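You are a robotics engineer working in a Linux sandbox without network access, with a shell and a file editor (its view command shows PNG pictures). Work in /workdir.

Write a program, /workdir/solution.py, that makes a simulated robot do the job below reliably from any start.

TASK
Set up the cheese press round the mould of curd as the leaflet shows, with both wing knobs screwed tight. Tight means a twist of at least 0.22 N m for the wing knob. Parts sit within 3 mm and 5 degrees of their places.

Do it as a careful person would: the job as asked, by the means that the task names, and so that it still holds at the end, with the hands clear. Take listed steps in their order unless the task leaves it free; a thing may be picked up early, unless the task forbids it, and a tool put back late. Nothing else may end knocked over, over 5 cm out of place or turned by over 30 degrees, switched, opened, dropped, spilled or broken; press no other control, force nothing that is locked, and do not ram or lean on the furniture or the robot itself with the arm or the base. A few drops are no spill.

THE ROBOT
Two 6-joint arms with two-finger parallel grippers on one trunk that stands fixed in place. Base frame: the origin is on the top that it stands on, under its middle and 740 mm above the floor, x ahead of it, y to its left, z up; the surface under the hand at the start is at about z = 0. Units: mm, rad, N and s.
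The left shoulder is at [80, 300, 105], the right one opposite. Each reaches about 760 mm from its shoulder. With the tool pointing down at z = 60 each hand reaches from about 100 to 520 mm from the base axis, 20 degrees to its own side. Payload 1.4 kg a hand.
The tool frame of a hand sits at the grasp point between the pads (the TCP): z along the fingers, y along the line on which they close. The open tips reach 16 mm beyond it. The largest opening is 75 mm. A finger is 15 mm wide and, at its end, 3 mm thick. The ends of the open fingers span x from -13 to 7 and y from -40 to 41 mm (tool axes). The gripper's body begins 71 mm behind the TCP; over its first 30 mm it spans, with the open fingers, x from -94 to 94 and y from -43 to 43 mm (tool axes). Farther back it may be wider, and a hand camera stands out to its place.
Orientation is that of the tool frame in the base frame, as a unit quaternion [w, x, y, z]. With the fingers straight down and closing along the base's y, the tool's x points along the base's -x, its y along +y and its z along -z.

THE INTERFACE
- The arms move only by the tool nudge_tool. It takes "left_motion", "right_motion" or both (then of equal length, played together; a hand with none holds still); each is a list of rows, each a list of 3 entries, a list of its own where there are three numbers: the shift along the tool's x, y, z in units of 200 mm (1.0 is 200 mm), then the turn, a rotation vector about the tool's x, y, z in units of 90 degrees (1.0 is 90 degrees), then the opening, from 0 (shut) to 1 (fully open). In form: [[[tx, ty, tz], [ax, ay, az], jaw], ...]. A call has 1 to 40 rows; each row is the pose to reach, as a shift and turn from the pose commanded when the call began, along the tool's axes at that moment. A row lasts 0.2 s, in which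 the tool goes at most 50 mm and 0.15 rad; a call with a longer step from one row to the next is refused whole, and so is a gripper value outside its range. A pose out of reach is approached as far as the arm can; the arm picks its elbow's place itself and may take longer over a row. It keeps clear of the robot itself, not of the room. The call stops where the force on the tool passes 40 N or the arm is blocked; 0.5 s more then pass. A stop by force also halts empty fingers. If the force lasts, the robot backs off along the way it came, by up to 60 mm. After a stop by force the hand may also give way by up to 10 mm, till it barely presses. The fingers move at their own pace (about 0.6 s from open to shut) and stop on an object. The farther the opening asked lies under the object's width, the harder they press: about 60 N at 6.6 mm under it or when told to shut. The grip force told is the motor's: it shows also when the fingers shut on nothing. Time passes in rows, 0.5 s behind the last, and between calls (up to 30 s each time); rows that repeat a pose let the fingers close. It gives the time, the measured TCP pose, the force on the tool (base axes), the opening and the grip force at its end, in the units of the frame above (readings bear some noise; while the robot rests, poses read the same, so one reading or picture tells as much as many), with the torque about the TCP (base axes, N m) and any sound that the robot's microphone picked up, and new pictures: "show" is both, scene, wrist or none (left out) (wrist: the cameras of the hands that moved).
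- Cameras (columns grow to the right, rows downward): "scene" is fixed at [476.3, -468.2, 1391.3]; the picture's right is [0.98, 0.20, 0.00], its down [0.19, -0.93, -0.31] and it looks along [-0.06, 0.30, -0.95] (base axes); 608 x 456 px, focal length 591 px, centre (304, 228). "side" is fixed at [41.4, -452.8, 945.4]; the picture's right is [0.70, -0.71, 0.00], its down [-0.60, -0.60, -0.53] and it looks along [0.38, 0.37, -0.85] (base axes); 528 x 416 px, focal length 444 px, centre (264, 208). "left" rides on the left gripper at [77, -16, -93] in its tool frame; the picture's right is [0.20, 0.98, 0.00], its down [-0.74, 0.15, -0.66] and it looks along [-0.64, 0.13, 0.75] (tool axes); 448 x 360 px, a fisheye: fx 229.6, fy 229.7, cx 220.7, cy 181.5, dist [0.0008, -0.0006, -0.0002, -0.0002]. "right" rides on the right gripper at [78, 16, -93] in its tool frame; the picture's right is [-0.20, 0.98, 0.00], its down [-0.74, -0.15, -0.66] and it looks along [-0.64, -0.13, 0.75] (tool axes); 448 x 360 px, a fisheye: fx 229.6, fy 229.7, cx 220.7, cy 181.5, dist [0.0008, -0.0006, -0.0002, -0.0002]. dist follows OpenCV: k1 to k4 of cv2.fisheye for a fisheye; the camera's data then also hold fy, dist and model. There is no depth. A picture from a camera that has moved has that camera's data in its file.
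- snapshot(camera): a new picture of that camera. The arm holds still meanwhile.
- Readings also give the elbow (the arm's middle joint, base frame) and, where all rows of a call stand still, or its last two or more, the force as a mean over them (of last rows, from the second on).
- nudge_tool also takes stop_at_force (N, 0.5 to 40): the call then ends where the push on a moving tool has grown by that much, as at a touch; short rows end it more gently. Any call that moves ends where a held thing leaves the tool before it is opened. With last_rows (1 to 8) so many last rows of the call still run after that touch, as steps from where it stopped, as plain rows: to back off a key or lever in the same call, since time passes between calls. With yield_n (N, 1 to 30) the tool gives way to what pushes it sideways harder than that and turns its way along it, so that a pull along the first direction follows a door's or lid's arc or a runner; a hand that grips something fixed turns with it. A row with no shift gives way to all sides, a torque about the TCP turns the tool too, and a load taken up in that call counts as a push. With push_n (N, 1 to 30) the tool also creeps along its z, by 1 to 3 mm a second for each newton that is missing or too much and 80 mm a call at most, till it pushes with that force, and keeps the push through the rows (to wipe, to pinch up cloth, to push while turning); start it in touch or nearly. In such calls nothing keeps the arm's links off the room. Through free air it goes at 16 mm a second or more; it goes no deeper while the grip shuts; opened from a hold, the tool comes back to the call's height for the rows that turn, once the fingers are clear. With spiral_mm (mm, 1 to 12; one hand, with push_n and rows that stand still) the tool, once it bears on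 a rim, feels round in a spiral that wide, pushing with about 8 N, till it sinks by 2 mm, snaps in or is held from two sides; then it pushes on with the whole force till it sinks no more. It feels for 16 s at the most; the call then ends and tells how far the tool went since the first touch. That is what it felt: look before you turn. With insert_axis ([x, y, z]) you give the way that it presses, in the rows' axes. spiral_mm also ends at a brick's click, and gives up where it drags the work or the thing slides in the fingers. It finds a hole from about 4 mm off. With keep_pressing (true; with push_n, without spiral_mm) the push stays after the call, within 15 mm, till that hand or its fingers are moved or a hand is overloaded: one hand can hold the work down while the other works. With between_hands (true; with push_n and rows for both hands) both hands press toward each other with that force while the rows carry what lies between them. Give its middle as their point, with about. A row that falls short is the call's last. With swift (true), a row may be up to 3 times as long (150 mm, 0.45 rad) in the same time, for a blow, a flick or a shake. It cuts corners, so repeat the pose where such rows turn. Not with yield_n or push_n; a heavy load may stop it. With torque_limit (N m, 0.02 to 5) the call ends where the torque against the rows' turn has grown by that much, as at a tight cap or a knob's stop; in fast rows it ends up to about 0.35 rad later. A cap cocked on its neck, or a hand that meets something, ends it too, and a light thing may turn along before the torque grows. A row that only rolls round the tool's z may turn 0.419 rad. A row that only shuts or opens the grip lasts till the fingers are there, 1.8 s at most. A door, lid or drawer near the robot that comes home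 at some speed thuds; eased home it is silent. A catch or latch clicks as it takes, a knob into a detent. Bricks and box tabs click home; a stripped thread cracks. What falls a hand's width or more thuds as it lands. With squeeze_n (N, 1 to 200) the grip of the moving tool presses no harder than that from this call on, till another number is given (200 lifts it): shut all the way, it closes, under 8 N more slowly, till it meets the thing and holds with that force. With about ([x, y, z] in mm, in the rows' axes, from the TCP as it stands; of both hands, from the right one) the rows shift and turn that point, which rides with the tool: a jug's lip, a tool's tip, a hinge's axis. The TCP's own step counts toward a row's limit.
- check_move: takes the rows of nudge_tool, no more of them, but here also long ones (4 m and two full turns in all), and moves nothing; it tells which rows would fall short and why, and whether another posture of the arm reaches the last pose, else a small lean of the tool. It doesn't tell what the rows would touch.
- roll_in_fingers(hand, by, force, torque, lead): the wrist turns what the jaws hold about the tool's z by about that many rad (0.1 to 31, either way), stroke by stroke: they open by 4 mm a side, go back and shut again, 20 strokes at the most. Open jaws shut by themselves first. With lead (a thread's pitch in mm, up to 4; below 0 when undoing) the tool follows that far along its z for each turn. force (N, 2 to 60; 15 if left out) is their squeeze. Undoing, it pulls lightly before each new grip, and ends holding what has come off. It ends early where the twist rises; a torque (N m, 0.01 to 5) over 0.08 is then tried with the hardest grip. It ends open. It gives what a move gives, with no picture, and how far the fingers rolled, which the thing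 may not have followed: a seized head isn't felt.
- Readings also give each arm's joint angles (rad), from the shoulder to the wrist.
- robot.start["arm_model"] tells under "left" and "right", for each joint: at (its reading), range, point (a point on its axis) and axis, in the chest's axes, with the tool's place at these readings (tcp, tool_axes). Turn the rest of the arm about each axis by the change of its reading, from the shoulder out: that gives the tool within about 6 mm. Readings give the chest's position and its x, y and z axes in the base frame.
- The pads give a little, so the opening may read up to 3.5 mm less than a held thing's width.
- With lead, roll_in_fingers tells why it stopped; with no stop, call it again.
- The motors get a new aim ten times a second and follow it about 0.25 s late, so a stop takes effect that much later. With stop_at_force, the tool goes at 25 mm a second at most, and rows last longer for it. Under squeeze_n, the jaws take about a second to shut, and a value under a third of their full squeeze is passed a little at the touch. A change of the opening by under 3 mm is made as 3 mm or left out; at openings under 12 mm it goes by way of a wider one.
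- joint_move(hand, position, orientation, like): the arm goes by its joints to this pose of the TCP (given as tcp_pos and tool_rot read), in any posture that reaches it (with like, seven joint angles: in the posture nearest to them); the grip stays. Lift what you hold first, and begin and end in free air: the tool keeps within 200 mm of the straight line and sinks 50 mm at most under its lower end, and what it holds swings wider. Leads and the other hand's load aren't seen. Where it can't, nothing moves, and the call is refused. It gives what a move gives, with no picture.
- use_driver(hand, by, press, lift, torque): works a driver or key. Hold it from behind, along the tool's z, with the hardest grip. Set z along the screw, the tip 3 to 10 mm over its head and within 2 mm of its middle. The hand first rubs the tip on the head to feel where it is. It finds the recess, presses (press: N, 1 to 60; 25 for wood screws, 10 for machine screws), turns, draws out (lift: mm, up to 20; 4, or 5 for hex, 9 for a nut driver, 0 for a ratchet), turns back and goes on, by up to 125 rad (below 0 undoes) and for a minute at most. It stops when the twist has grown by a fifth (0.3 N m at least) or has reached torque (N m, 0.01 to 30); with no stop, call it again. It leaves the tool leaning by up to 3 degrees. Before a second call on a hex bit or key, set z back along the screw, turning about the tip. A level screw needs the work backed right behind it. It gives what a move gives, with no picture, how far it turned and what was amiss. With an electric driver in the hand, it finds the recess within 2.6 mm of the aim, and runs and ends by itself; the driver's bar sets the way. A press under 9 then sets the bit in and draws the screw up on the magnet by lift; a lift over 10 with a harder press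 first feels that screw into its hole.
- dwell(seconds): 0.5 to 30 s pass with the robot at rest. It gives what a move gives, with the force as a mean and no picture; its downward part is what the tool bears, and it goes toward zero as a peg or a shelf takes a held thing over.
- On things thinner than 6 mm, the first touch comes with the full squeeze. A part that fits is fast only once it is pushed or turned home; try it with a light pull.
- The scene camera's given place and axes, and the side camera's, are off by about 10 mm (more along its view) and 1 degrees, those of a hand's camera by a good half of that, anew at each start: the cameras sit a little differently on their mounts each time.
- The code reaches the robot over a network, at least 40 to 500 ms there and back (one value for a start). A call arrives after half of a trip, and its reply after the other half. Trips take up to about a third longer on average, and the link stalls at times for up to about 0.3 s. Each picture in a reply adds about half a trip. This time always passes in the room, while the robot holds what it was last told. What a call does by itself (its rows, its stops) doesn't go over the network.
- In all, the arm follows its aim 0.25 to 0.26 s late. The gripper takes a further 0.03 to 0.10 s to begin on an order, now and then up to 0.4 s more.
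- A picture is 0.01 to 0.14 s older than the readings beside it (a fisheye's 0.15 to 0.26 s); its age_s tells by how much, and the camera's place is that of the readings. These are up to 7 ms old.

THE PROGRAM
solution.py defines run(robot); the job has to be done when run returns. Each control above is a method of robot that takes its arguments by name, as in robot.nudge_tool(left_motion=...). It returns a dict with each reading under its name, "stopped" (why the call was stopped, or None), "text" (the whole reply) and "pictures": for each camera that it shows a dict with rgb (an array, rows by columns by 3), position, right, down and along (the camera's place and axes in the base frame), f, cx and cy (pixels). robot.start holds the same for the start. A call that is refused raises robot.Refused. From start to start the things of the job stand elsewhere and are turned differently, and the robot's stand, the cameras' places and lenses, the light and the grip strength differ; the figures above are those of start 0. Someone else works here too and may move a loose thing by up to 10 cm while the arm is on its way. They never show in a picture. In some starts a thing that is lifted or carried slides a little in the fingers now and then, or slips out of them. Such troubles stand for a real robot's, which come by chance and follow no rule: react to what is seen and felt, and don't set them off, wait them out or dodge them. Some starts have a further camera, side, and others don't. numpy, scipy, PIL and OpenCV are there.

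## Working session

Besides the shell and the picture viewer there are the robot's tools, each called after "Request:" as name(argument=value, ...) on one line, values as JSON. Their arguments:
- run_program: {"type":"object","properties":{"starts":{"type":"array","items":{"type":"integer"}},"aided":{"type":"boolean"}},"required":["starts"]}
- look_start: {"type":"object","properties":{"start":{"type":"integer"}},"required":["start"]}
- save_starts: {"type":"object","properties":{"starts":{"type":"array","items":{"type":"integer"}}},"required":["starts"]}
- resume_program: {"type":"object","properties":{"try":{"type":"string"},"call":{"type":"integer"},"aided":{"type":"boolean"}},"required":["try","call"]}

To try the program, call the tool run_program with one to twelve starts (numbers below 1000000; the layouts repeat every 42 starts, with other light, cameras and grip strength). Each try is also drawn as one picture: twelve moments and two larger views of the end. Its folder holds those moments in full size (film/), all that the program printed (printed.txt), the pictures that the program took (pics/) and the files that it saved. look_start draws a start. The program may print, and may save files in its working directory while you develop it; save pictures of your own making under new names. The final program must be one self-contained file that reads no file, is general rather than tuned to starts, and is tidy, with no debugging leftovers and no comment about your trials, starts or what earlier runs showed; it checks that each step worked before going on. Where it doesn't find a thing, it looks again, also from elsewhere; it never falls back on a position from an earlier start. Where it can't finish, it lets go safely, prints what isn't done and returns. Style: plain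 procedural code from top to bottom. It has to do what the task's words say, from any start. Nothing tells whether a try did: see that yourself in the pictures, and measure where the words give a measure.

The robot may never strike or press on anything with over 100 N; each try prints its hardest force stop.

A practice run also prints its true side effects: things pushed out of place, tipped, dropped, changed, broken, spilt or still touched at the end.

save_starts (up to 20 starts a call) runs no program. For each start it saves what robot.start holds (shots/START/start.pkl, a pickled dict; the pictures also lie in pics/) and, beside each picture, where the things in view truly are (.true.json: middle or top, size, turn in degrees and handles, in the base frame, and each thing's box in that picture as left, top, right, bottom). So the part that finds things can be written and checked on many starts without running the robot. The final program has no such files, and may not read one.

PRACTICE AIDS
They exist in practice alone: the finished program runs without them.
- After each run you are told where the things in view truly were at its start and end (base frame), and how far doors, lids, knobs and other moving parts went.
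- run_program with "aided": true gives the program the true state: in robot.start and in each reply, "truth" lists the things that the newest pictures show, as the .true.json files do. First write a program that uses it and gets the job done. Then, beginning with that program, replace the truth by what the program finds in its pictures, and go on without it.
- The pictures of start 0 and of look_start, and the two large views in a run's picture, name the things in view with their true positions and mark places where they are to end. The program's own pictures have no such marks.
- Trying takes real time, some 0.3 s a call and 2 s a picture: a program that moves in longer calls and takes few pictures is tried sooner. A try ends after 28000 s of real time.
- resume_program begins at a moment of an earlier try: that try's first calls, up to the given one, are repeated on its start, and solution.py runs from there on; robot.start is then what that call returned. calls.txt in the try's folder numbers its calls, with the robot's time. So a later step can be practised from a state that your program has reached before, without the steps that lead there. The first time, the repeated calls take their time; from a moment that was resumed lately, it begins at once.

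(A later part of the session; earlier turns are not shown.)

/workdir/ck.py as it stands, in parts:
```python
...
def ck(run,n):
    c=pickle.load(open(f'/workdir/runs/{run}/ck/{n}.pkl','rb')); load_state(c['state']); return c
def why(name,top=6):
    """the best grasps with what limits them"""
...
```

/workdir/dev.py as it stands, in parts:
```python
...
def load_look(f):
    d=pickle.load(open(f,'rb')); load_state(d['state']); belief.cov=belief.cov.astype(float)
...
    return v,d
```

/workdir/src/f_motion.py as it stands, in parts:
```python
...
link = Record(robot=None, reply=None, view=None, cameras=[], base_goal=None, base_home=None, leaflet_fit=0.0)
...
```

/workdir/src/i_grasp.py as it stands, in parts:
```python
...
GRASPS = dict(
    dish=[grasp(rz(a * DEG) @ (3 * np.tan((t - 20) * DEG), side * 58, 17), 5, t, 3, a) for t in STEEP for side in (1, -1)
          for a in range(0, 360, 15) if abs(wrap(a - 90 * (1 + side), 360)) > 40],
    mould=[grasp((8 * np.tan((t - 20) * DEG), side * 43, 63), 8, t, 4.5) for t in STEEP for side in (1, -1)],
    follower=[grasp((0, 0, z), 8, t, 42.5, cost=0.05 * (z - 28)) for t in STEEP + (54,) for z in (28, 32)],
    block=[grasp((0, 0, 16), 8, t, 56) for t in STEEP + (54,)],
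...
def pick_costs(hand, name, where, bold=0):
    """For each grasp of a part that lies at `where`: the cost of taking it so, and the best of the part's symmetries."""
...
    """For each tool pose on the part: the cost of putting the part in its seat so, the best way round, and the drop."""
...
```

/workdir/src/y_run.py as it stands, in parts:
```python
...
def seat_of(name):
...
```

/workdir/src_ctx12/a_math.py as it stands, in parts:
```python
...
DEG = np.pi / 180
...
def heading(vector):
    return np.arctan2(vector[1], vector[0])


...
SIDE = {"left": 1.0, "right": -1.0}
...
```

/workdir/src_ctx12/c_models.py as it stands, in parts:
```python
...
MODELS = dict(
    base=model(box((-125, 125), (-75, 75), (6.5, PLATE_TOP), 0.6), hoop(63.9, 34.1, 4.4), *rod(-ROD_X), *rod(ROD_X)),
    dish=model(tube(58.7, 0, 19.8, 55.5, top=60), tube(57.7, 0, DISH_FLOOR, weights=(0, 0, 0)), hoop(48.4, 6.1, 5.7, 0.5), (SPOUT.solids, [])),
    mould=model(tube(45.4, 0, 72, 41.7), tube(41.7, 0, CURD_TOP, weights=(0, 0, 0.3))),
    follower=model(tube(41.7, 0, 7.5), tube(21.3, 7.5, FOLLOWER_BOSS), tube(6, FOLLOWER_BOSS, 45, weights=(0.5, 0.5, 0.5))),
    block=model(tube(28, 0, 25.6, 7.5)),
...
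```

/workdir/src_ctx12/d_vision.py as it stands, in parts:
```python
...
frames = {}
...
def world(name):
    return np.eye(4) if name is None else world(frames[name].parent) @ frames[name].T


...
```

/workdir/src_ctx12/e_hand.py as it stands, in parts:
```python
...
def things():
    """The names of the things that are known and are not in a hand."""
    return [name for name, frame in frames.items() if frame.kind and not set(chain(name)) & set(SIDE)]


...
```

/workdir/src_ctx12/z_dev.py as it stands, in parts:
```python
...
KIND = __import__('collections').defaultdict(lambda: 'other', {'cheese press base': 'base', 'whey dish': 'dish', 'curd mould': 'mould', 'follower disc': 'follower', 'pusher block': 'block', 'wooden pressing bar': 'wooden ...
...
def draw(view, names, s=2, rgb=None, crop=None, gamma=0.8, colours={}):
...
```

```bash
cd /workdir && cat src/i_grasp.py src/y_run.py
```

```text
# ---------------------------------------------------------------- grasps

WEIGHT = dict(dish=1.0, mould=3.0, follower=0.8, block=0.4, wooden_bar=0.9, metal_bar=1.6, spring=0.2, washer=0.0, knob=0.15, pin=0.1)
SPREAD = 18.0


def grasp(point, depth, tilt, width, turn=0, roll=0, cost=0.0):
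    """The tool's pose on a part, with angles in degrees: the pads' middle line meets the point `depth` from the tips."""
    R = rz(turn * DEG) @ rx(roll * DEG) @ ry(-tilt * DEG) @ DOWN
    return Record(T=pose(R, np.array(point, float) - R @ [-0.42 * depth, 0, 16 - 0.9 * depth]), width=width,
                  cost=cost + 0.3 * (abs(tilt * DEG) - 0.3) ** 2, press=0.0)


def skim(x, tilt, width, cost):
    """A grasp of a thin part that lies flat: the fingers come down just clear of what it lies on, and are pressed on to that."""
    R = ry(-tilt * DEG) @ DOWN
    corner = np.array([x - 5.25 * (1 - tilt / 45), 0, 1.8])
    return Record(T=pose(R, corner - R @ [FINGER[0, 1], 0, FINGER[0, 0]]), width=width, cost=cost + 0.3 * (tilt * DEG) ** 2, press=3.0)


def bar_grasps(width, height, reach):
    """Grasps of a bar by its edges, deep or shallow, and by its faces."""
    places, tilts = range(-60, 61, 12), [*range(-30, 30, 15), *range(28, 80, 6)]
    return ([grasp((x, 0, z), depth, t, width, cost=(x / reach) ** 2 + extra) for x in places for t in tilts
             for z, depth, extra in ((max(height - 5.5, 5), 7.5, 0), (height - 2.5, 6, 1))]
            + [grasp((x, side * (width / 2 - 9), height / 2), 10, t, height, 0, -90 * side, (x / 90) ** 2)
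               for x in places for t in range(-30, 46, 15) for side in (1, -1)])


STEEP, SLANTED = (-15, 0, 10, 20, 28, 35, 42, 48), (0, 10, 20, 28, 35, 42, 46, 50, 54, 60, 66, 72, 80, 90, 105, 120)
GRASPS = dict(
    dish=[grasp(rz(a * DEG) @ (3 * np.tan((t - 20) * DEG), side * 58, 17), 5, t, 3, a) for t in STEEP for side in (1, -1)
          for a in range(0, 360, 15) if abs(wrap(a - 90 * (1 + side), 360)) > 40],
    mould=[grasp((8 * np.tan((t - 20) * DEG), side * 43, 63), 8, t, 4.5) for t in STEEP for side in (1, -1)],
    follower=[grasp((0, 0, z), 8, t, 42.5, cost=0.05 * (z - 28)) for t in STEEP + (54,) for z in (28, 32)],
    block=[grasp((0, 0, 16), 8, t, 56) for t in STEEP + (54,)],
    wooden_bar=bar_grasps(32, HEIGHT["wooden_bar"], 45)
    + [grasp((x, 0, 9.1), 7, t, 36.8, 0, roll, 4 + (x / 60) ** 2) for x in range(-60, 61, 24) for t in range(-15, 61, 15) for roll in (29.6, -29.6)],
    metal_bar=bar_grasps(29, HEIGHT["metal_bar"], 35) + [skim(x, t, 29, 1.5 + (x / 30) ** 2) for x in range(-36, 37, 12) for t in range(0, 61, 10)],
    spring=[grasp((0, 0, z), depth, t, 21, cost=cost) for t in SLANTED for z, depth, cost in ((25, 9, 0), (25, 5, 0.25), (32, 4.5, 1.5))]
    + [grasp((0, 0, 19), 8, 17, 38, 0, 90, 0.5)],
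    washer=[grasp((0, 0, 2.3), 5, t, 26.5) for t in SLANTED[:12]] + [skim(0, t, 26.5, 1.5) for t in SLANTED[:11]],
    knob=[grasp((0, 0, 17), depth, t, 48, 90, cost=0.08 * (8 - depth)) for t in SLANTED + (-60, -75, -90, -105, -120) for depth in (8, 4.5)]
    + [grasp((0, 0, 15), 4.5, t * side, 48, 90) for t in (135, 150, 165, 179) for side in (1, -1)]
    + [grasp((x, 0, 11.6), 6, t, 23, 0, roll, 1) for t in range(-15, 46, 15) for roll in (90, -90) for x in (-8, 8)],
    pin=[grasp((0, 0, 76), 7, t, 17) for t in SLANTED],
)
for dish_grasp in GRASPS["dish"]:
    sight_line = SPOUT.middle - apply(dish_grasp.T, np.array([77.0, 0, -93]))
    dish_grasp.cost += 1.5 * unit(sight_line)[0] ** 2 + 0.5 * (apply(inv(dish_grasp.T), SPOUT.middle)[0] < -25)
SYMMETRY = dict(dish=turns(1), mould=turns(24), follower=turns(24), block=turns(24), wooden_bar=turns(2), metal_bar=turns(2),
                spring=np.concatenate([turns(24), shift(0, 0, HEIGHT["spring"]) @ pose(rx(np.pi)) @ turns(24)]), washer=turns(24),
                knob=turns(2), pin=turns(24))


def opening_for(width):
    return min(width + (SPREAD if width > 4 else 14), 75)


def holes_of(kind):
    return np.array([[-ROD_X, 0, 0], [ROD_X, 0, 0]]) if kind.endswith("bar") else np.zeros((1, 3))


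def rod_feet(base):
    return apply(base, holes_of("bar"))


def lift_for(kind, where):
    """How far a part at that pose has to be lifted to come clear, be it of a rod that it is on."""
    holes = apply(where, holes_of(kind))
    on_rod = norm((holes[:, None] - rod_feet(world("base")))[..., :2]).min() < 7
    return max(40 if kind == "pin" else 30, on_rod * (ROD_TOP + 12 - holes[:, 2].min()))


def unrolled(kind, T):
    """The pose by which a part is taken: for a knob that has rolled on to a wing tip, the one with its wings level."""
    return T @ pose(rz(-np.arctan(T[2, 0] / T[2, 1]))) if kind == "knob" and abs(T[2, 1]) > 0.7 else T


def strain(hand, tools, widths, spread, ignore=(), extra=(), bold=0):
    """A cost for each series of tool poses (shape n, k, 4, 4) by how near it comes to things and to the joints' ends.
    Each degree of boldness gives up 3 mm of the room that the balls keep round the hand."""
    qs = joints_for(hand, tools)
    room = joint_room(qs).min(1)
    within = (room > (0.0 if bold else 0.05)) & (tools[:, 0, 2, 3] > 5)
    tight = 0.1 / np.maximum(room, 0.03)
    cost = np.where(within, tight + 0.5 * tight ** 3 + 0.12 * ((qs[:, 0, 4] - np.pi / 2) ** 2 + qs[:, 0, 5] ** 2), np.inf)
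    cost += np.maximum(60 - tools[:, 0, 0, 3], 0) / 20
    for T in arms[hand].mishaps:
        cost += 3 * np.exp(-(norm(tools[:, 0, :3, 3] - T[:3, 3]) / 60) ** 2 - ((tools[:, 0, :3, :3] - T[:3, :3]) ** 2).sum((1, 2)) / 0.25)
    for width in set(widths):
        good = np.flatnonzero(within & (widths == width))
        if len(good):
            balls = wary_balls(hand, opening_for(width) + spread)
            near = clearance(hand, qs[good].reshape(-1, 6), balls, ignore, extra, False, 12).reshape(len(good), -1).min(1)
            cost[good] += np.where(near > 1 - 3 * bold, 3 / np.maximum(near, 1) + 3 * np.maximum(1 - near, 0), np.inf)
    return cost


def pick_costs(hand, name, where, bold=0):
    """For each grasp of a part that lies at `where`: the cost of taking it so, and the best of the part's symmetries."""
    kind = frames[name].kind
    grasps, symmetry = GRASPS[kind], SYMMETRY[kind]
    at = (unrolled(kind, where) @ symmetry[None] @ np.array([g.T for g in grasps])[:, None]).reshape(-1, 4, 4)
    widths = np.repeat([g.width for g in grasps], len(symmetry))
    costs = 6 * at[:, 2, 1] ** 2 * (kind in ROUND)
    good = (costs < 1) & (at[:, 2, 2] < 0.2) & (joint_room(joints_for(hand, shift(0, 0, lift_for(kind, where)) @ at)) > 0.04)
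    if kind == "spring":
        good &= np.tile((where @ symmetry)[:, 2, 2] > -0.5, len(grasps))
    tools = np.stack([at[good] @ shift(0, 0, -back) for back in (0, 22, 60)], 1)
    costs[good] += strain(hand, tools, widths[good], 0, [name], [(kind, where)], bold)
    costs = np.where(good, costs, np.inf).reshape(len(grasps), -1)
    return costs.min(1), costs.argmin(1)


def place_costs(hand, name, seat, held_at, widths, bold=0):
    """For each tool pose on the part: the cost of putting the part in its seat so, the best way round, and the drop."""
    parts = np.array([seat_pose(seat, way) for way in seat.ways])
    at, widths = (parts[None] @ held_at[:, None]).reshape(-1, 4, 4), np.repeat(widths, len(parts))
    rise = seat.entry() - seat.height()
    costs = strain(hand, np.stack([shift(0, 0, rise + up) @ at for up in (0, 20)], 1), widths, -10, [name], bold=bold)
    costs += np.tile(seat.way_costs, len(held_at))
    drops, lowest = np.zeros(len(at)), np.full(len(at), np.inf)
    for drop in seat.drops:
        todo = np.flatnonzero(np.isfinite(costs) & (lowest > 0.8 + 0.05 * drop))
        low = shift(0, 0, drop) @ at[todo]
        tools = np.stack([low, shift(0, 0, (rise - drop) / 2) @ low, low @ shift(0, 0, -20), low @ shift(0, 0, -45)], 1)
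        cost = strain(hand, tools, widths[todo], -6, [name], bold=bold) + 0.05 * drop
        better = todo[cost < lowest[todo]]
        lowest[better], drops[better] = cost[cost < lowest[todo]], drop
    costs, drops = (costs + lowest).reshape(len(held_at), -1) / 2, drops.reshape(len(held_at), -1)
    return costs.min(1), costs.argmin(1), drops[np.arange(len(held_at)), costs.argmin(1)]


def free_spots(name):
    """Places on the top, the handiest first, where a part could be set down clear of everything."""
    grid = np.array([(x, y, 5.0) for x in range(170, 480, 25) for y in range(-450, 451, 25)])
    room = np.min([solid_distance(solid, grid) for solid in FIXTURES], 0)
    for other in set(things()) - {name}:
        for solid in MODELS[frames[other].kind].solids:
            room = np.minimum(room, np.min([solid_distance(solid, apply(inv(world(other)), grid + UP * z)) for z in (0, 12)], 0))
    room -= MODELS[frames[name].kind].radius
    cost = np.where(room > 20, norm(grid[:, :2] - (250, 0)) / 300 - np.minimum(room, 90) / 60, np.inf)
    spots = []
    while np.isfinite(cost.min()) and len(spots) < 7:
        spots.append(grid[cost.argmin(), :2])
        cost[norm(grid[:, :2] - spots[-1]) < 90] = np.inf
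    return spots


def stopovers(name):
    """Batches of poses in which a part may be set down to be taken anew, high on the press or on the top."""
    kind = frames[name].kind
    support = STOPOVER_SUPPORT.get(kind)

    def on_press(places):
        top = pose(rz(heading(world("base")[:3, 0])), apply(world(support), MODELS[support].middle * [1, 1, 2]))
        return [top @ pose(rz(angle * DEG), (x, 0, 0)) for angle, x in places if (ROD_X - abs(x)) * np.sin(angle * DEG) > 36]

    if support:
        yield on_press([(90, 0)] if kind == "spring" else [(angle, 0) for angle in (25, 40, 55, 125, 140, 155)])
    for count, spot in enumerate(free_spots(name)):
        if count == 3 and kind.endswith("bar"):
            yield on_press(itertools.product(range(32, 150, 13), (0, -35, 35) if kind == "metal_bar" else (0,)))
        yield [shift(*spot, 0) @ turn @ rest for rest in RESTING[kind] for turn in turns(1 if kind in ROUND and rest[2, 2] > 0.9 else 8)
               if kind != "pin" or rest[2, 2] < 0.9]


def plan_grasp(name):
    """Chooses the hand and the grasp that take a part where it is."""
    kind, plans = kind_of(name), []
    for hand in SIDE:
        costs, symmetries = pick_costs(hand, name, world(name), 2)
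        k = (costs + [g.cost for g in GRASPS[kind]]).argmin()
        plans.append(Record(hand=hand, grasp=GRASPS[kind][k], symmetry=SYMMETRY[kind][symmetries[k]], cost=costs[k]))
    return min(plans, key=lambda plan: plan.cost)


def plan_transfer(name, seat, bold=0):
    """Chooses the hand and the grasp that take a part to its seat, or else to a spot from where other grasps will."""
    kind, hands = frames[name].kind, list(SIDE)
    grasps = GRASPS[kind]
    own, widths, tools = np.array([g.cost for g in grasps]), np.array([g.width for g in grasps]), np.array([g.T for g in grasps])
    seating = np.concatenate([place_costs(hand, name, seat, tools, widths, bold)[0] + own for hand in hands])
    stops, costs, symmetries = [], [], []
    for count, batch in enumerate(itertools.chain([[world(name)]], stopovers(name))):
        for where in batch:
            found = [pick_costs(hand, name, where, bold) for hand in hands]
            stops.append(where)
            costs.append(np.concatenate([cost for cost, _ in found]))
            symmetries.append(np.concatenate([symmetry for _, symmetry in found]))
        table = np.array(costs)
        onward = np.tile(seating, (len(stops) + 1, 1))
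        for _ in range(4):
            to_go = (table + onward.min(0)).min(1)
            onward[1:] = 0.5 * table + np.tile(own, 2) + 2 + to_go[:, None]
            onward[1] = np.inf
        stop, choice = divmod((table[0] + onward).argmin(), len(seating))
        cost = table[0, choice] + onward[stop, choice]
        if cost < 4.5 + 2 * min(count, 1) + 0.7 * count or np.isinf(table[0].min()):
            break
    if cost > 25 and not bold or np.isinf(cost) and bold < 3:
        return plan_transfer(name, seat, bold + 1)
    return Record(hand=hands[choice // len(grasps)], grasp=grasps[choice % len(grasps)], symmetry=SYMMETRY[kind][symmetries[0][choice]],
                  cost=cost, pick_cost=table[0].min(),
                  spot=stops[stop - 1] @ SYMMETRY[kind][symmetries[stop - 1][choice]] if stop else None)


def plan_shove(name):
    """Chooses a hand, its pose with shut fingers behind a part, and a push that takes the part to where it can be gripped,
    or at least toward the open."""
    kind, where, plans = kind_of(name), world(name), []
    rim, middle = thing_balls(kind, where), middle_of(name)
    others = [(FIXTURES, np.eye(4))] + [(MODELS[frames[other].kind].solids, world(other)) for other in things() if other != name]
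    tips = np.array([grasp((0, 0, 0), 1, tilt, 0, turn, roll).T for tilt in (-20, 0, 20, 35, 48) for turn in range(0, 360, 30) for roll in (0, -20, 20)])
    shut, floor = np.zeros(len(tips)), world("base")[2, 3] + PLATE_TOP if foot_height(name) > 25 and kind in LEVELS else 0
    for way, side in np.swapaxes(turns(16)[:, :3, :2], 1, 2) if foot_height(name) < floor + 4 else ():
        room = least_distances(rim[:, :3] + way * np.array([0, 25, 50, 80])[:, None, None], rim[:, 3], others, 30)
        if room[:3].min() < min(room[0], 5) - 2:
            continue
        beyond = min(18 if room[3] > room[0] + 10 else np.inf, *(pick_costs(hand, name, shift(*50 * way) @ where)[0].min() for hand in SIDE))
        for aside, hand in itertools.product((0, -8, 8), SIDE) if np.isfinite(beyond) else ():
            lane = rim[np.abs((rim[:, :3] - middle) @ side - aside) < 14]
            start = shift(*(middle + aside * side + way * (((lane[:, :3] - middle) @ way - lane[:, 3]).min() - 11))[:2], floor + 5)
            tools = np.stack([shift(*step) @ start @ tips for step in (0 * UP, 40 * UP, 30 * way, 60 * way, 60 * way + 40 * UP)], 1)
            costs = strain(hand, tools[:, :2], shut, -14, bold=2) + strain(hand, tools[:, 2:], shut, -14, [name], bold=2)
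            costs += 2 * np.abs(tools[:, 0, :3, 0] @ way) + 0.3 * abs(aside)
            plans.append(Record(hand=hand, tool=tools[costs.argmin(), 0], way=way, cost=costs.min() + beyond))
    return min(plans, key=lambda plan: plan.cost, default=Record(cost=np.inf))


# ---------------------------------------------------------------- the job

PARTS = ["dish", "mould", "follower", "block", "wooden_bar", "spring 1", "spring 2", "metal_bar", "washer 1", "washer 2", "knob 1", "knob 2", "pin"]


def seat_of(name):
    kind, x = kind_of(name), ROD_X if name.endswith("1") else -ROD_X
    if kind == "dish":
        return make_seat(kind, "base", RING_TOP, "base", PLATE_TOP)
    if kind == "mould":
        return make_seat(kind, "dish", 10, "dish", DISH_FLOOR)
    if kind == "follower":
        return make_seat(kind, "mould", HEIGHT["mould"], "mould", CURD_TOP, drops=(0, 4, 8))
    if kind == "block":
        return make_seat(kind, "follower", HEIGHT["follower"], "follower", FOLLOWER_BOSS)
    if kind == "wooden_bar":
        return make_seat(kind, "base", ROD_TOP, "block", HEIGHT["block"], drops=(0, 4, 12, 25, 40))
    if kind == "spring":
        return make_seat(kind, "base", ROD_TOP, "wooden_bar", HEIGHT["wooden_bar"], x, drops=(0, 10, 25, 40))
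    if kind == "metal_bar":
        return make_seat(kind, "base", ROD_TOP, "spring 1", HEIGHT["spring"], drops=(0, 6, 12))
    if kind == "washer":
        return make_seat(kind, "base", ROD_TOP, "metal_bar", HEIGHT["metal_bar"], x, drops=(4, 8, 12))
    if kind == "knob":
        return make_seat(kind, "base", ROD_TOP, "base", ROD_TOP - 2.3, x)
    return make_seat(kind, "metal_bar", HEIGHT["metal_bar"], "wooden_bar", HEIGHT["wooden_bar"], drops=(0, 10, 20))


def release(hand):
    """Empties a hand: a part is left in its seat if it is in, and else set aside."""
    arm, name = arms[hand], arms[hand].held
    if arm.jaw > 0.1:
        return
    set_jaws(hand, 0)
    if name and not holds(hand):
        arm.held = None
        if off_guide(name, seat_of(name)) < 8:
            take_as_seated(name, seat_of(name))
        else:
            forget(name)
    elif name and not on_guide(name, seat_of(name)):
        return put_aside(hand)
    let_go(hand, min(arm.gap + 18, 75), "base")


def recover(name):
    """After a setback: empties the hands, and looks afresh where the press and the part are. A part that lies nowhere
    about is sought in its seat."""
    for hand, arm in arms.items():
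        arm.mishaps.append(world(hand))
        lose_posture(hand)
    if "base" in things():
        find_press()
    for hand in SIDE:
        release(hand)
    if name not in PARTS:
        return
    seat = seat_of(name)
    if not frames[name].parent:
        frames[name].witnesses.clear()
        if name in things():
            shaken(name, 5)
        find([name])
        if name in things():
            return
        take_as_seated(name, seat)
    loosen(name, 1, 1, 0, 30 * DEG * (kind_of(name) == "knob"))
    see_from_side(name, seat, 1.3 * SEEN)


def survey(_):
    find(["base", "leaflet", "board", *PARTS])
    dev_survey()  #D
    if "base" not in things():
        raise Setback("the base of the press isn't found")
    link.base_goal = handier_base()


def set_base(_):
    """Draws the base within reach if need be, and takes the farther rod to be the first."""
    if link.base_goal is not None:
        draw_base_near(link.base_goal)
    if norm(rod_feet(world("base"))).argmax() == 0:
        rest_at("base", world("base") @ pose(rz(np.pi)), 2)


def fit(name):
    """Puts a part in its place; a knob is screwed down to its washer."""
    if name not in things():
        raise Setback(f"the {name} isn't found")
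    seat, seen = seat_of(name), True
    if kind_of(name) == "knob":
        if not on_guide(name, seat):
            start_thread(fetch(name, seat), name, seat)
            dev_step("turn " + name)  #D
        if DEV.half: return  #D
        return screw_down(name, False)
    if not on_guide(name, seat):
        hand = fetch(name, seat)
        seen = set_home(hand, name, seat, *lower_into(hand, name, seat, feel_in))
    make_sure(name, seat, seen)


def tighten(name):
    if not on_guide(name, seat_of(name)):
        fit(name)
    screw_down(name, True)


STEPS = ([(survey, "parts"), (set_base, "base")] + [(fit, name) for name in PARTS[:-1]]
         + [(tighten, "knob 2"), (tighten, "knob 1"), (fit, "pin")])


def persist(step, name):
    """Does a step, putting things to rights after each setback, and tells whether it has worked."""
    for arm in arms.values():
        arm.mishaps.clear()
    for attempt in range(10):
        try:
            if attempt:
                recover(name)
            step(name)
            return True
        except Exception as why:
            print(f"{step.__name__} {name}: {why}")
            dev_setback(why)  #D
    return False


def stand_clear():
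    for action, hand in itertools.product((release, park), SIDE):
        try:
            action(hand)
        except Setback as why:
            print(why)


def run(robot):
    link.robot, link.reply = robot, robot.start
    link.cameras = [camera for camera in robot.start["pictures"] if camera not in SIDE]
    for hand in SIDE:
        add_hand(hand, read_joints(robot.start, hand), robot.start[hand + "_finger_gap"])
    for name in ["base", "leaflet", "board", *PARTS]:
        forget(name)
    todo = list(STEPS)
    dev_start(robot, todo)  #D
    while todo and persist(*todo[0]):
        dev_truth(todo[0][1])  #D
        todo.pop(0)
        dev_step(todo and f"{todo[0][0].__name__} {todo[0][1]}", todo)  #D
    stand_clear()
    print("Not done: " + ", ".join(f"{step.__name__} {name}" for step, name in todo) if todo else "The press is set up.")
```

```bash
cd /workdir && cat ck.py dev.py && cat src/z_dev.py
```

```text
from dev import *
def ck(run,n):
    c=pickle.load(open(f'/workdir/runs/{run}/ck/{n}.pkl','rb')); load_state(c['state']); return c
def why(name,top=6):
    """the best grasps with what limits them"""
    kind=kind_of(name); where=world(name); rows=[]
    for h in SIDE:
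        for g in GRASPS[kind]:
            for sy in SYMMETRY[kind]:
                at=where@sy@g.T
                if at[2,2]>=0.2: continue
                tools=np.array([at@shift(0,0,-b) for b in (0,22,60)]); qs=joints_for(h,tools); room=joint_room(qs).min()
                if room<0: continue
                rows.append((clearance(h,qs,wary_balls(h,opening_for(g.width)),[name],[(kind,where)],False,12).min(),h,at,qs,g,room))
    rows.sort(key=lambda r:-r[0])
    for c,h,at,qs,g,room in rows[:top]:
        b=wary_balls(h,opening_for(g.width)); al=things()
        each={o:round(clearance(h,qs,b,[x for x in al if x!=o],(),False,12).min(),1) for o in al+[None]}
        print(h,round(c,1),'room',round(room,2),'tcp',at[:3,3].round(),'z',at[:3,2].round(2),'w',g.width,{o:v for o,v in each.items() if v<each[None] or o is None})
import sys,glob,pickle,json,time,os
sys.path.insert(0,'/workdir')
_files=[f for f in sorted(glob.glob('/workdir/src/[a-z]_*.py'))]
for _f in _files: exec(compile(open(_f).read(),_f,'exec'))
from mont import mont
np.set_printoptions(precision=2,suppress=True,linewidth=170)
def all_truth(s,extra=()):
    import truth as tr
    out=tr.truth(s%42 if s!=60 else 60)
    for t in extra:
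        if not any(o['name']==t['name'] and np.linalg.norm(np.array(o['centre'])-t['centre'])<3 for o in out): out.append(t)
    return out
def clear():
    frames.clear(); arms.clear(); belief.cov=np.zeros((0,0))
def put_truth(things,sig=(0.4,0.2,0.1*DEG,0.4*DEG)):
    names=[]
    for t in things:
        k=KIND[t['name']]
        if k not in MODELS or 3<t['tilt']<60: continue
        n=k if k not in('spring','washer','knob') else f"{k} {1+sum(x.startswith(k) for x in names)}"
        if n in names: continue
        put(n,truth_pose(t),sig,None,k); names.append(n)
    return names
def read_q(r,h):
    w,x,y,z=r[h+'_tool_rot']; T=pose(Rotation.from_quat([x,y,z,w]).as_matrix(),r[h+'_tcp_pos']); return ik(h,T)
def campose(p): 
    U,_,V=np.linalg.svd(np.array([p['right'],p['down'],p['along']]).T); return pose(U@V,p['position'])
DEV.offline=True
def load_look(f):
    d=pickle.load(open(f,'rb')); load_state(d['state']); belief.cov=belief.cov.astype(float)
    p=dict(d['picture']); p['rgb']=cv2.imdecode(p['rgb'],1); v=make_view(d["camera"],p); v.picture=p; v.witness=f
    return v,d


# ---------------------------------------------------------------- development only
import glob, os, pickle, sys, time
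sys.path.insert(0, "/workdir")
np.set_printoptions(precision=2, suppress=True, linewidth=170, floatmode="maxprec")
KIND = __import__('collections').defaultdict(lambda: 'other', {'cheese press base': 'base', 'whey dish': 'dish', 'curd mould': 'mould', 'follower disc': 'follower', 'pusher block': 'block', 'wooden pressing bar': 'wooden_bar', 'metal cross bar': 'metal_bar', 'press spring': 'spring', 'nylon washer': 'washer', 'wing knob': 'knob', 'gauge pin': 'pin', 'peg board': 'board', 'bar rest': 'rest', 'leaflet': 'leaflet'})
DEV = Record(older=[], calls=0, views=0, truth=[], start=None, offline=False, cap=3600, wall=5700, t0=time.time())


class Counting:
    def __init__(self, robot): self.robot = robot
    def __getattr__(self, key):
        f = getattr(self.robot, key)
        if not callable(f) or key == "Refused": return f
        def call(**kw):
            r = f(**kw); DEV.calls += 1
            if r.get("clock", 0) > DEV.cap or time.time() - DEV.t0 > DEV.wall: note("OUT OF TIME"); raise SystemExit
            if key == "snapshot" and r.get("truth"): DEV.older = (DEV.truth + DEV.older)[:60]; DEV.truth = r["truth"]
            return r
        return call


def note(*a):
    if DEV.offline: return
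    with open("log.txt", "a") as f: print(f"[{DEV.calls} {link.reply.get('clock', 0):.0f}s]", *a, file=f)


def dev_setback(why):
    import traceback
    note("SETBACK", why, "" if isinstance(why, Setback) else "EXCEPTION " + traceback.format_exc())


def truth_pose(t):
    k = KIND[t['name']]; c = np.array(t['centre']); yaw = t['yaw'] * DEG
    if t['tilt'] > 60:
        return shift(c[0], c[1], 0) @ pose(rz(yaw)) @ RESTING[k][-1]
    T = pose(rz(yaw), [c[0], c[1], t['foot_top_z'][0]])
    if k == 'wooden_bar' and t['tilt'] > 2:
        to = rz(-yaw) @ (np.array([260, 130 if c[1] > -50 else -130, 0]) - c)
        if t['tilt'] > 15: return pose(rz(yaw) @ rx(np.sign((rz(-yaw) @ [1, 0, 0])[1]) * t['tilt'] * DEG), c) @ shift(0, 0, -9.1)
        return pose(rz(yaw) @ ry(-np.sign(to[0]) * t['tilt'] * DEG), c) @ shift(0, 0, -9.1)
    return T @ shift(0, 8, 0) if k == 'dish' else T


def draw(view, names, s=2, rgb=None, crop=None, gamma=0.8, colours={}):
    im = (np.clip((view.rgb if rgb is None else rgb) / 255., 0, 1) ** gamma * 255).astype(np.uint8)[..., ::-1]
    im = cv2.resize(im, None, fx=s, fy=s, interpolation=cv2.INTER_CUBIC)
    for n in names:
        e = outline(view, n, 3.5)
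        if len(e.points) < 1: continue
        for p in linearise(e)[0]: cv2.circle(im, tuple(((p + 0.5) * s * 16 - 8).astype(int)), 10 if s < 3 else 16, colours.get(n, (0, 255, 0)), -1, cv2.LINE_AA, 4)
    if crop is not None:
        c, r = crop; x0, y0 = int((c[0] - r) * s), int((c[1] - r) * s); w = int(2 * r * s)
        im = cv2.copyMakeBorder(im, w, w, w, w, 0)[y0 + w:y0 + 2 * w, x0 + w:x0 + 2 * w]
    return im[::-1, ::-1].copy() if view.fisheye else im


def dev_state():
    return dict(frames=frames, arms=arms, cov=belief.cov, calls=DEV.calls, views=DEV.views, extra={k: v for k, v in vars(link).items() if k not in ("robot", "reply", "view")})


def load_state(s):
    frames.clear(); frames.update(s["frames"]); arms.clear(); arms.update(s["arms"]); belief.cov = s["cov"]
    for a in arms.values(): a.mishaps = getattr(a, "mishaps", [])
    DEV.calls, DEV.views = s["calls"], s["views"]; vars(link).update(s.get("extra", {}))


def trace_view(view, found, wanted):
    if DEV.offline: return
    DEV.views += 1; os.makedirs("dbg", exist_ok=True); tag = f"dbg/{DEV.views:03d}_{view.camera.split()[0]}"
    s = dev_state(); s["cov"] = s["cov"].astype(np.float32)
    pickle.dump(dict(state=s, picture={**view.picture, "rgb": cv2.imencode(".png", view.picture["rgb"])[1]}, camera=view.camera, found=found, truth=DEV.truth), open(tag + ".pkl", "wb"))
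    low = {n: round(a, 2) for n, a in found.items() if a < 0.3 or n in wanted[:2]}
    if found and "knob" not in str(wanted) or min(low.values(), default=1) < 0.4: note("look", DEV.views, view.camera.split()[0], len(found), low)


def dev_truth(name):
    if name not in things(): return
    for t in DEV.truth:
        if KIND[t["name"]] in (frames[name].kind, "base") and (t["centre"][2] > 35 or name == "base"):
            note("  truth", KIND[t["name"]], t["centre"], t["foot_top_z"], t["yaw"], t["tilt"])
    note("  mine", world(name)[:3, 3], round(heading(world(name)[:3, 0]) / DEG, 1), "base", world("base")[:3, 3], round(heading(world("base")[:3, 0]) / DEG, 1))


def dev_step(name, todo=None):
    os.makedirs("ck", exist_ok=True)
    if todo is not None: DEV.left = len(todo)
    pickle.dump(dict(state=dev_state(), left=DEV.left, q={h: arms[h].q for h in arms}, clock=link.reply["clock"]), open(f"ck/{DEV.calls}.pkl", "wb"))
    note("=====", name, "checkpoint", DEV.calls, "cpu", round(time.process_time()), "wall", round(time.time() - DEV.t0), "MB", __import__("resource").getrusage(0).ru_maxrss // 1024)


def dev_start(robot, todo):
    link.robot = Counting(robot)
    if robot.start["clock"] > 0.5:
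        best = None
        for f in glob.glob(open("/workdir/resume.txt").read().strip() + "/ck/*.pkl"):
            c = pickle.load(open(f, "rb")); d = sum(np.abs(c["q"][h] - read_joints(robot.start, h)).sum() for h in SIDE) + 1e-4 * abs(c["clock"] - robot.start["clock"])
            if best is None or d < best[0]: best = d, c, f
        load_state(best[1]["state"]); print("resumed", best[2], best[0]); take_readings(robot.start)
        del todo[:len(todo) - best[1]["left"]]
    DEV.half = os.path.exists("/workdir/half.txt")
    if DEV.half: todo[:] = [s if s[0] is not tighten else (lambda name: None, s[1]) for s in todo]; DEV.cap, DEV.wall = 2400, 2700
    DEV.left = len(todo); DEV.first = robot.start.get("truth") or []


def dev_survey():
    out = {}
    for n in things():
        ts = [norm(np.array(t["centre"]) - middle_of(n)) for t in DEV.first + DEV.truth + DEV.older if KIND[t["name"]] == kind_of(n)]
        if ts: out[n] = round(min(ts))
    note("survey", out)


def dev_move(hand, was, part):
    arm = arms[hand]
    if np.abs(part[-1][0] - arm.q).max() > 7 * DEG: note("LAG", (part[-1][0] - arm.q) / DEG, link.reply["text"][:300].replace("\n", " "))
    with open("moves.pkl", "ab") as f:
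        pickle.dump(dict(hand=hand, call=DEV.calls, q0=was[0], c0=was[1], rows=np.array([c for c, _ in part]), q=arm.q, held=arm.held, load=load_give(hand, arm.q), stopped=link.reply["stopped"], force=link.reply[hand + "_contact_force"], torque=link.reply[hand + "_torque"]), f)


def dev_rel(name):
    ts = {KIND[t["name"]]: t for t in sorted(DEV.truth, key=lambda t: -norm(np.array(t["centre"]) - world(name)[:3, 3]))}
    k = frames[name].kind
    if k in ts and "base" in ts:
        mine = apply(world(name), MODELS[k].middle) - world("base")[:3, 3]; true = np.array(ts[k]["centre"]) - [*ts["base"]["centre"][:2], 0]
        note("   belief - truth", (mine - true).round(0))
```

```bash
cd /workdir && W=200 ./lg 053_start107 '= fit knob 2' | head -80
```

```text
[753 ===== fit knob 2 checkpoint 753 cpu 114 wall 1604 MB 322
[753 plan knob 2 left cost inf tilt 0 [-0. -3.36 25.8 ] None
[753 SETBACK there is no way to take the knob 2 
[754 look 300 scene 9 {'base': 0.73}
[755 look 301 side 9 {'base': 0.6}
[756 search scene unsure [] missing []
[757 search side unsure [] missing []
[758 search left unsure [] missing []
[759 search right unsure [] missing []
[762 search scene unsure [] missing []
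[763 search side unsure [] missing []
[765 search right unsure [] missing []
[765 plan knob 2 left cost inf tilt 0 [-0. -3.36 25.8 ] None
[765 SETBACK there is no way to take the knob 2 
[766 look 316 scene 9 {'base': 0.75}
[767 look 317 side 8 {'base': 0.62}
[768 search scene unsure [] missing []
[769 search side unsure [] missing []
[770 search left unsure [] missing []
[771 search right unsure [] missing []
[773 search scene unsure [] missing []
[774 search side unsure [] missing []
[776 search right unsure [] missing []
[776 plan knob 2 left cost inf tilt 0 [-0. -3.36 25.8 ] None
[776 SETBACK there is no way to take the knob 2 
[777 look 332 scene 9 {'base': 0.76}
[778 look 333 side 8 {'base': 0.62}
[779 search scene unsure [] missing []
[780 search side unsure [] missing []
[781 search left unsure [] missing []
[782 search right unsure [] missing []
[784 search scene unsure [] missing []
[785 search side unsure [] missing []
[787 search right unsure [] missing []
[787 plan knob 2 left cost inf tilt 0 [-0. -3.36 25.8 ] None
[787 SETBACK there is no way to take the knob 2 
[788 look 348 scene 9 {'base': 0.76}
[789 look 349 side 8 {'base': 0.62}
[790 search scene unsure [] missing []
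[791 search side unsure [] missing []
[792 search left unsure [] missing []
[793 search right unsure [] missing []
[795 search scene unsure [] missing []
[796 search side unsure [] missing []
[798 search right unsure [] missing []
[798 plan knob 2 left cost inf tilt 0 [-0. -3.36 25.8 ] None
[798 SETBACK there is no way to take the knob 2 
[799 look 364 scene 9 {'base': 0.76}
[800 look 365 side 8 {'base': 0.61}
[801 search scene unsure [] missing []
[802 search side unsure [] missing []
[803 search left unsure [] missing []
[804 search right unsure [] missing []
[806 search scene unsure [] missing []
[807 search side unsure [] missing []
[809 search right unsure [] missing []
[809 plan knob 2 left cost inf tilt 0 [-0. -3.36 25.8 ] None
[809 SETBACK there is no way to take the knob 2 
[810 look 380 scene 9 {'base': 0.76}
[811 look 381 side 8 {'base': 0.61}
[812 search scene unsure [] missing []
[813 search side unsure [] missing []
[814 search left unsure [] missing []
[815 search right unsure [] missing []
[817 search scene unsure [] missing []
[818 search side unsure [] missing []
[820 search right unsure [] missing []
[820 plan knob 2 left cost inf tilt 0 [-0. -3.36 25.8 ] None
[820 SETBACK there is no way to take the knob 2 
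[821 look 396 scene 9 {'base': 0.77}
[822 look 397 side 8 {'base': 0.61}
[823 search scene unsure [] missing []
[824 search side unsure [] missing []
[825 search left unsure [] missing []
[826 search right unsure [] missing []
[828 search scene unsure [] missing []
[829 search side unsure [] missing []
[831 search right unsure [] missing []
[831 plan knob 2 left cost inf tilt 0 [-0. -3.36 25.8 ] None
[831 SETBACK there is no way to take the knob 2 
```

```bash
cd /workdir && cat > t59.py <<'E'
from ck import *
ck('053_start107',753)
for n in things(): print(n, world(n)[:3,3].round(), world(n)[:3,2].round(2), round(heading(world(n)[:3,0])/DEG), frames[n].parent)
why('knob 2')
for h in SIDE:
  for b in range(4):
    print(h,b,pick_costs(h,'knob 2',world('knob 2'),b)[0].min())
seat=seat_of('knob 2')
g=GRASPS['knob']
for h in SIDE:
  print(h,place_costs(h,'knob 2',seat,np.array([x.T for x in g]),np.array([x.width for x in g]),0)[0].round(1))
E
./py t59.py; ls runs/053_start107; ls runs/053_start107/film
```

```text
base [435. 149.  -2.] [0. 0. 1.] 85 None
leaflet [ 582. -212.   -2.] [ 0. -0.  1.] -93 scene camera
board [447. 416.  -1.] [ 0. -0.  1.] -92 None
dish [435. 150.  29.] [-0.  0.  1.] -95 base
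mould [434. 150.  33.] [ 0. -0.  1.] -35 base
follower [435. 150.  78.] [0. 0. 1.] -20 base
block [435. 150. 115.] [ 0. -0.  1.] -20 base
wooden_bar [436. 149. 141.] [-0. -0.  1.] -95 base
spring 1 [444. 244. 159.] [0. 0. 1.] -5 base
spring 2 [426.  55. 159.] [ 0. -0.  1.] -35 base
metal_bar [436. 150. 197.] [-0.01  0.    1.  ] 85 base
washer 1 [444. 245. 207.] [-0. -0.  1.] -5 base
washer 2 [425.  55. 207.] [ 0. -0.  1.] 39 base
knob 1 [444. 244. 219.] [0.01 0.   1.  ] -88 base
knob 2 [ 519. -240.   11.] [-0.44  0.9  -0.  ] -154 None
pin [473. 340.   9.] [ 0. -0.  1.] 0 None
rest [242. 213.  -0.] [0. 0. 1.] 77 None
right -23.6 room 0.56 tcp [ 498. -237.   17.] z [ 0.64  0.31 -0.71] w 23 {'leaflet': np.float64(-23.6), None: np.float64(2.8)}
right -25.3 room 0.54 tcp [ 500. -237.   19.] z [ 0.45  0.22 -0.87] w 23 {'leaflet': np.float64(-25.3), None: np.float64(3.4)}
right -31.1 room 0.62 tcp [ 512. -230.   17.] z [ 0.64  0.31 -0.71] w 23 {'leaflet': np.float64(-31.1), None: np.float64(2.8)}
right -34.0 room 0.28 tcp [ 507. -217.   20.] z [ 0.36 -0.74 -0.57] w 48 {'leaflet': np.float64(-34.0), None: np.float64(-26.7)}
right -35.1 room 0.29 tcp [ 509. -220.   19.] z [ 0.36 -0.74 -0.57] w 48 {'leaflet': np.float64(-35.1), None: np.float64(-27.3)}
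right -35.1 room 0.3 tcp [ 508. -218.   21.] z [ 0.33 -0.67 -0.67] w 48 {'leaflet': np.float64(-35.1), None: np.float64(-14.7)}
left 0 inf
left 1 inf
left 2 inf
left 3 inf
right 0 inf
right 1 inf
right 2 inf
right 3 inf
left [inf inf inf inf inf inf inf inf inf inf 0.8 0.8 0.6 0.6 0.5 0.5 0.5 0.5 0.5 0.5 0.4 0.4 0.4 0.4 0.5 0.5 0.6 0.6 0.9 0.9 inf inf 2.  1.8 inf inf inf inf inf inf inf inf
 inf inf inf inf inf inf inf inf inf inf inf inf inf inf inf inf inf inf inf inf inf inf inf inf inf inf inf inf]
right [inf inf inf inf inf inf inf inf inf inf inf inf 2.  2.5 0.8 0.8 0.6 0.6 0.5 0.5 0.5 0.5 0.4 0.4 0.4 0.4 0.5 0.5 0.7 0.7 inf inf inf inf inf inf inf inf inf inf inf inf
 inf inf inf inf inf inf inf inf inf inf inf inf inf inf inf inf inf inf inf inf inf inf inf inf inf inf inf inf]
calls.txt
ck
dbg
film
film.png
log.txt
moves.pkl
pics
printed.txt
solution.py
00_0s.png
01_143s.png
02_557s.png
03_916s.png
04_1107s.png
05_1212s.png
06_1265s.png
07_1290s.png
08_1308s.png
09_1321s.png
10_1339s.png
11_1356s.png
```

```bash
cd /workdir && cat > t60.py <<'E'
from ck import *
import glob
f=glob.glob('runs/053_start107/dbg/300_*')[0]
v,d=load_look(f)
print([ (t['name'],t['centre'],t['yaw'],t.get('size')) for t in d['truth'] if KIND[t['name']] in('leaflet','knob')])
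print(link.leaflet_fit)
im=draw(v,['leaflet','knob 2','base'],s=2)
cv2.imwrite('v/a.png',im)
print(MODELS['leaflet'].solids)
E
./py t60.py; cat src/c_models.py
```

```text
[('wing knob', [513.0, -223.0, 10.0], -154.0, [48.0, 19.0, 24.0]), ('wing knob', [442.0, 251.0, 232.0], 92.0, [48.0, 19.0, 24.0])]
0.18531682884453662
[namespace(planes=array([[  -1.  ,   -0.  ,   -0.  , -210.  ],
       [   0.  ,   -0.89,    0.45,  -85.54],
       [  -0.  ,   -0.  ,   -1.  ,   -0.  ],
       [   0.  ,    0.98,    0.21,  -93.85],
       [   1.  ,    0.  ,    0.  , -210.  ]]), corners=array([[-210.,  -96.,    0.],
       [-210.,   96.,    0.],
       [-210.,   39.,  265.],
       [ 210.,  -96.,    0.],
       [ 210.,   96.,    0.],
       [ 210.,   39.,  265.]]))]


# ---------------------------------------------------------------- the parts and the hand
# Each part's frame lies in the middle of its foot, as it stands in the press.

ROD_X, ROD_TOP, PLATE_TOP, RING_TOP = 95.0, 222.4, 30.0, 37.1
DISH_FLOOR, CURD_TOP, FOLLOWER_BOSS = 4.0, 45.0, 36.0
FINGER = np.array([  # z, then the front and back x, then the inner and outer y
    (16, 5.1, -5.4, 0.15, 2.55), (13, 5.0, -8.3, 0.1, 3.15), (0, 5.0, -20, 0.3, 5.2), (-20, 5.2, -38, 1.5, 10.65),
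    (-38, 5.15, -55.2, 2.65, 18.5), (-52, 4.7, -91, 3.6, 24.7), (-62, 4, -91, 4.6, 25.1)])
WING = [(6.4, 0.5), (6.4, 23.2), (23.5, 23.2), (23.5, 9.9), (6.8, 0.5)]


def finger(side):
    rings = [[(x, side * y, z) for x in (front, back) for y in (inner, outer)] for z, front, back, inner, outer in FINGER]
    ridges = [line(a, b) for k in range(5) for a, b in list(zip(rings[k], rings[k + 1]))[:4 if k < 4 else 2]]
    end = [line(rings[0][i], rings[0][j]) for i, j in ((0, 1), (1, 3), (3, 2), (2, 0))]
    return model(drawn(*ridges, *end), *[hull(sum(rings[i:j + 1], []), 0) for i, j in ((0, 2), (2, 3), (3, 4), (4, 6))])


def rod(x):
    return [tube(3.8, PLATE_TOP, ROD_TOP - 1.8, x=x, weights=(0, 1, 0)), tube(3.8, ROD_TOP - 1.8, ROD_TOP, x=x, top=2.6, weights=(0, 1, 1)),
            tube(7, PLATE_TOP, 36.3, x=x, weights=(0.5, 0.5, 0.5))]


def pegs(x):
    return [tube(7.5, 9.7, 20, x=x, y=-28), tube(3.5, 20, 26, x=x, y=-28), tube(3.5, 9.7, 26, x=x, y=28.2)]


def bar(half_width, height, holes):
    """A bar, whose ends and holes count for more than its long edges."""
    shape = model(box((-115, 115), (-half_width, half_width), (0, height)), drawn(*[circle(r, z, x) for x, r in holes for z in (0, height)]))
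    shape.edges[:, 7] = np.where(np.abs(shape.edges[:, 3]) > 0.9999, 0.6, 1.8)
    return shape


SPOUT = model(box((-9.7, 9.7), (-76.2, -59), (16.5, 17.7)), *[box((9.7 * s, 10.5 * s), (-76.2, -59), (16.5, 20.1)) for s in (-1, 1)])
MODELS = dict(
    base=model(box((-125, 125), (-75, 75), (6.5, PLATE_TOP), 0.6), hoop(63.9, 34.1, 4.4), *rod(-ROD_X), *rod(ROD_X)),
    dish=model(tube(58.7, 0, 19.8, 55.5, top=60), tube(57.7, 0, DISH_FLOOR, weights=(0, 0, 0)), hoop(48.4, 6.1, 5.7, 0.5), (SPOUT.solids, [])),
    mould=model(tube(45.4, 0, 72, 41.7), tube(41.7, 0, CURD_TOP, weights=(0, 0, 0.3))),
    follower=model(tube(41.7, 0, 7.5), tube(21.3, 7.5, FOLLOWER_BOSS), tube(6, FOLLOWER_BOSS, 45, weights=(0.5, 0.5, 0.5))),
    block=model(tube(28, 0, 25.6, 7.5)),
    wooden_bar=bar(16, 18.2, [(-ROD_X, 4.8), (ROD_X, 4.8)]),
    metal_bar=bar(14.5, 9.5, [(-ROD_X, 4.7), (0, 5.3), (ROD_X, 4.7)]),
    spring=model(tube(10.5, 0, 38.1, 4.6)),
    washer=model(tube(12.7, 0, 4.8, 5.4)),
    pin=model(tube(5.1, 0, 69), tube(8.7, 69, 85)),
    knob=model(tube(9.2, 0, 13.4, 4.6), *[hull([(s * x, y, z) for x, z in WING for y in (-3.9, 3.9)]) for s in (-1, 1)]),
    board=model(box((-100, 100), (-55, 55), (0, 9.7)), tube(11.8, 9.7, 35, 5.5, 75, 28.2), *pegs(-75), *pegs(-25)),
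    rest=model(*[box((x - 6.5, x + 6.5), (-54, 54), (0, 13.5)) for x in (-54, 54)], box((-54, 54), (-8, 8), (0, 5))),
    leaflet=model(hull([(x, y, z) for x in (-210, 210) for y, z in ((-96, 0), (96, 0), (39, 265))])),
    finger_a=finger(1),
    finger_b=finger(-1),
    palm=model(box((-96, 4), (-44, 44), (-82, -62.5), 0), tube(28, -190, -82, x=-44, weights=(0, 0, 0))),
)
HEIGHT = {kind: shape.corners[:, 2].max() for kind, shape in MODELS.items()}
```

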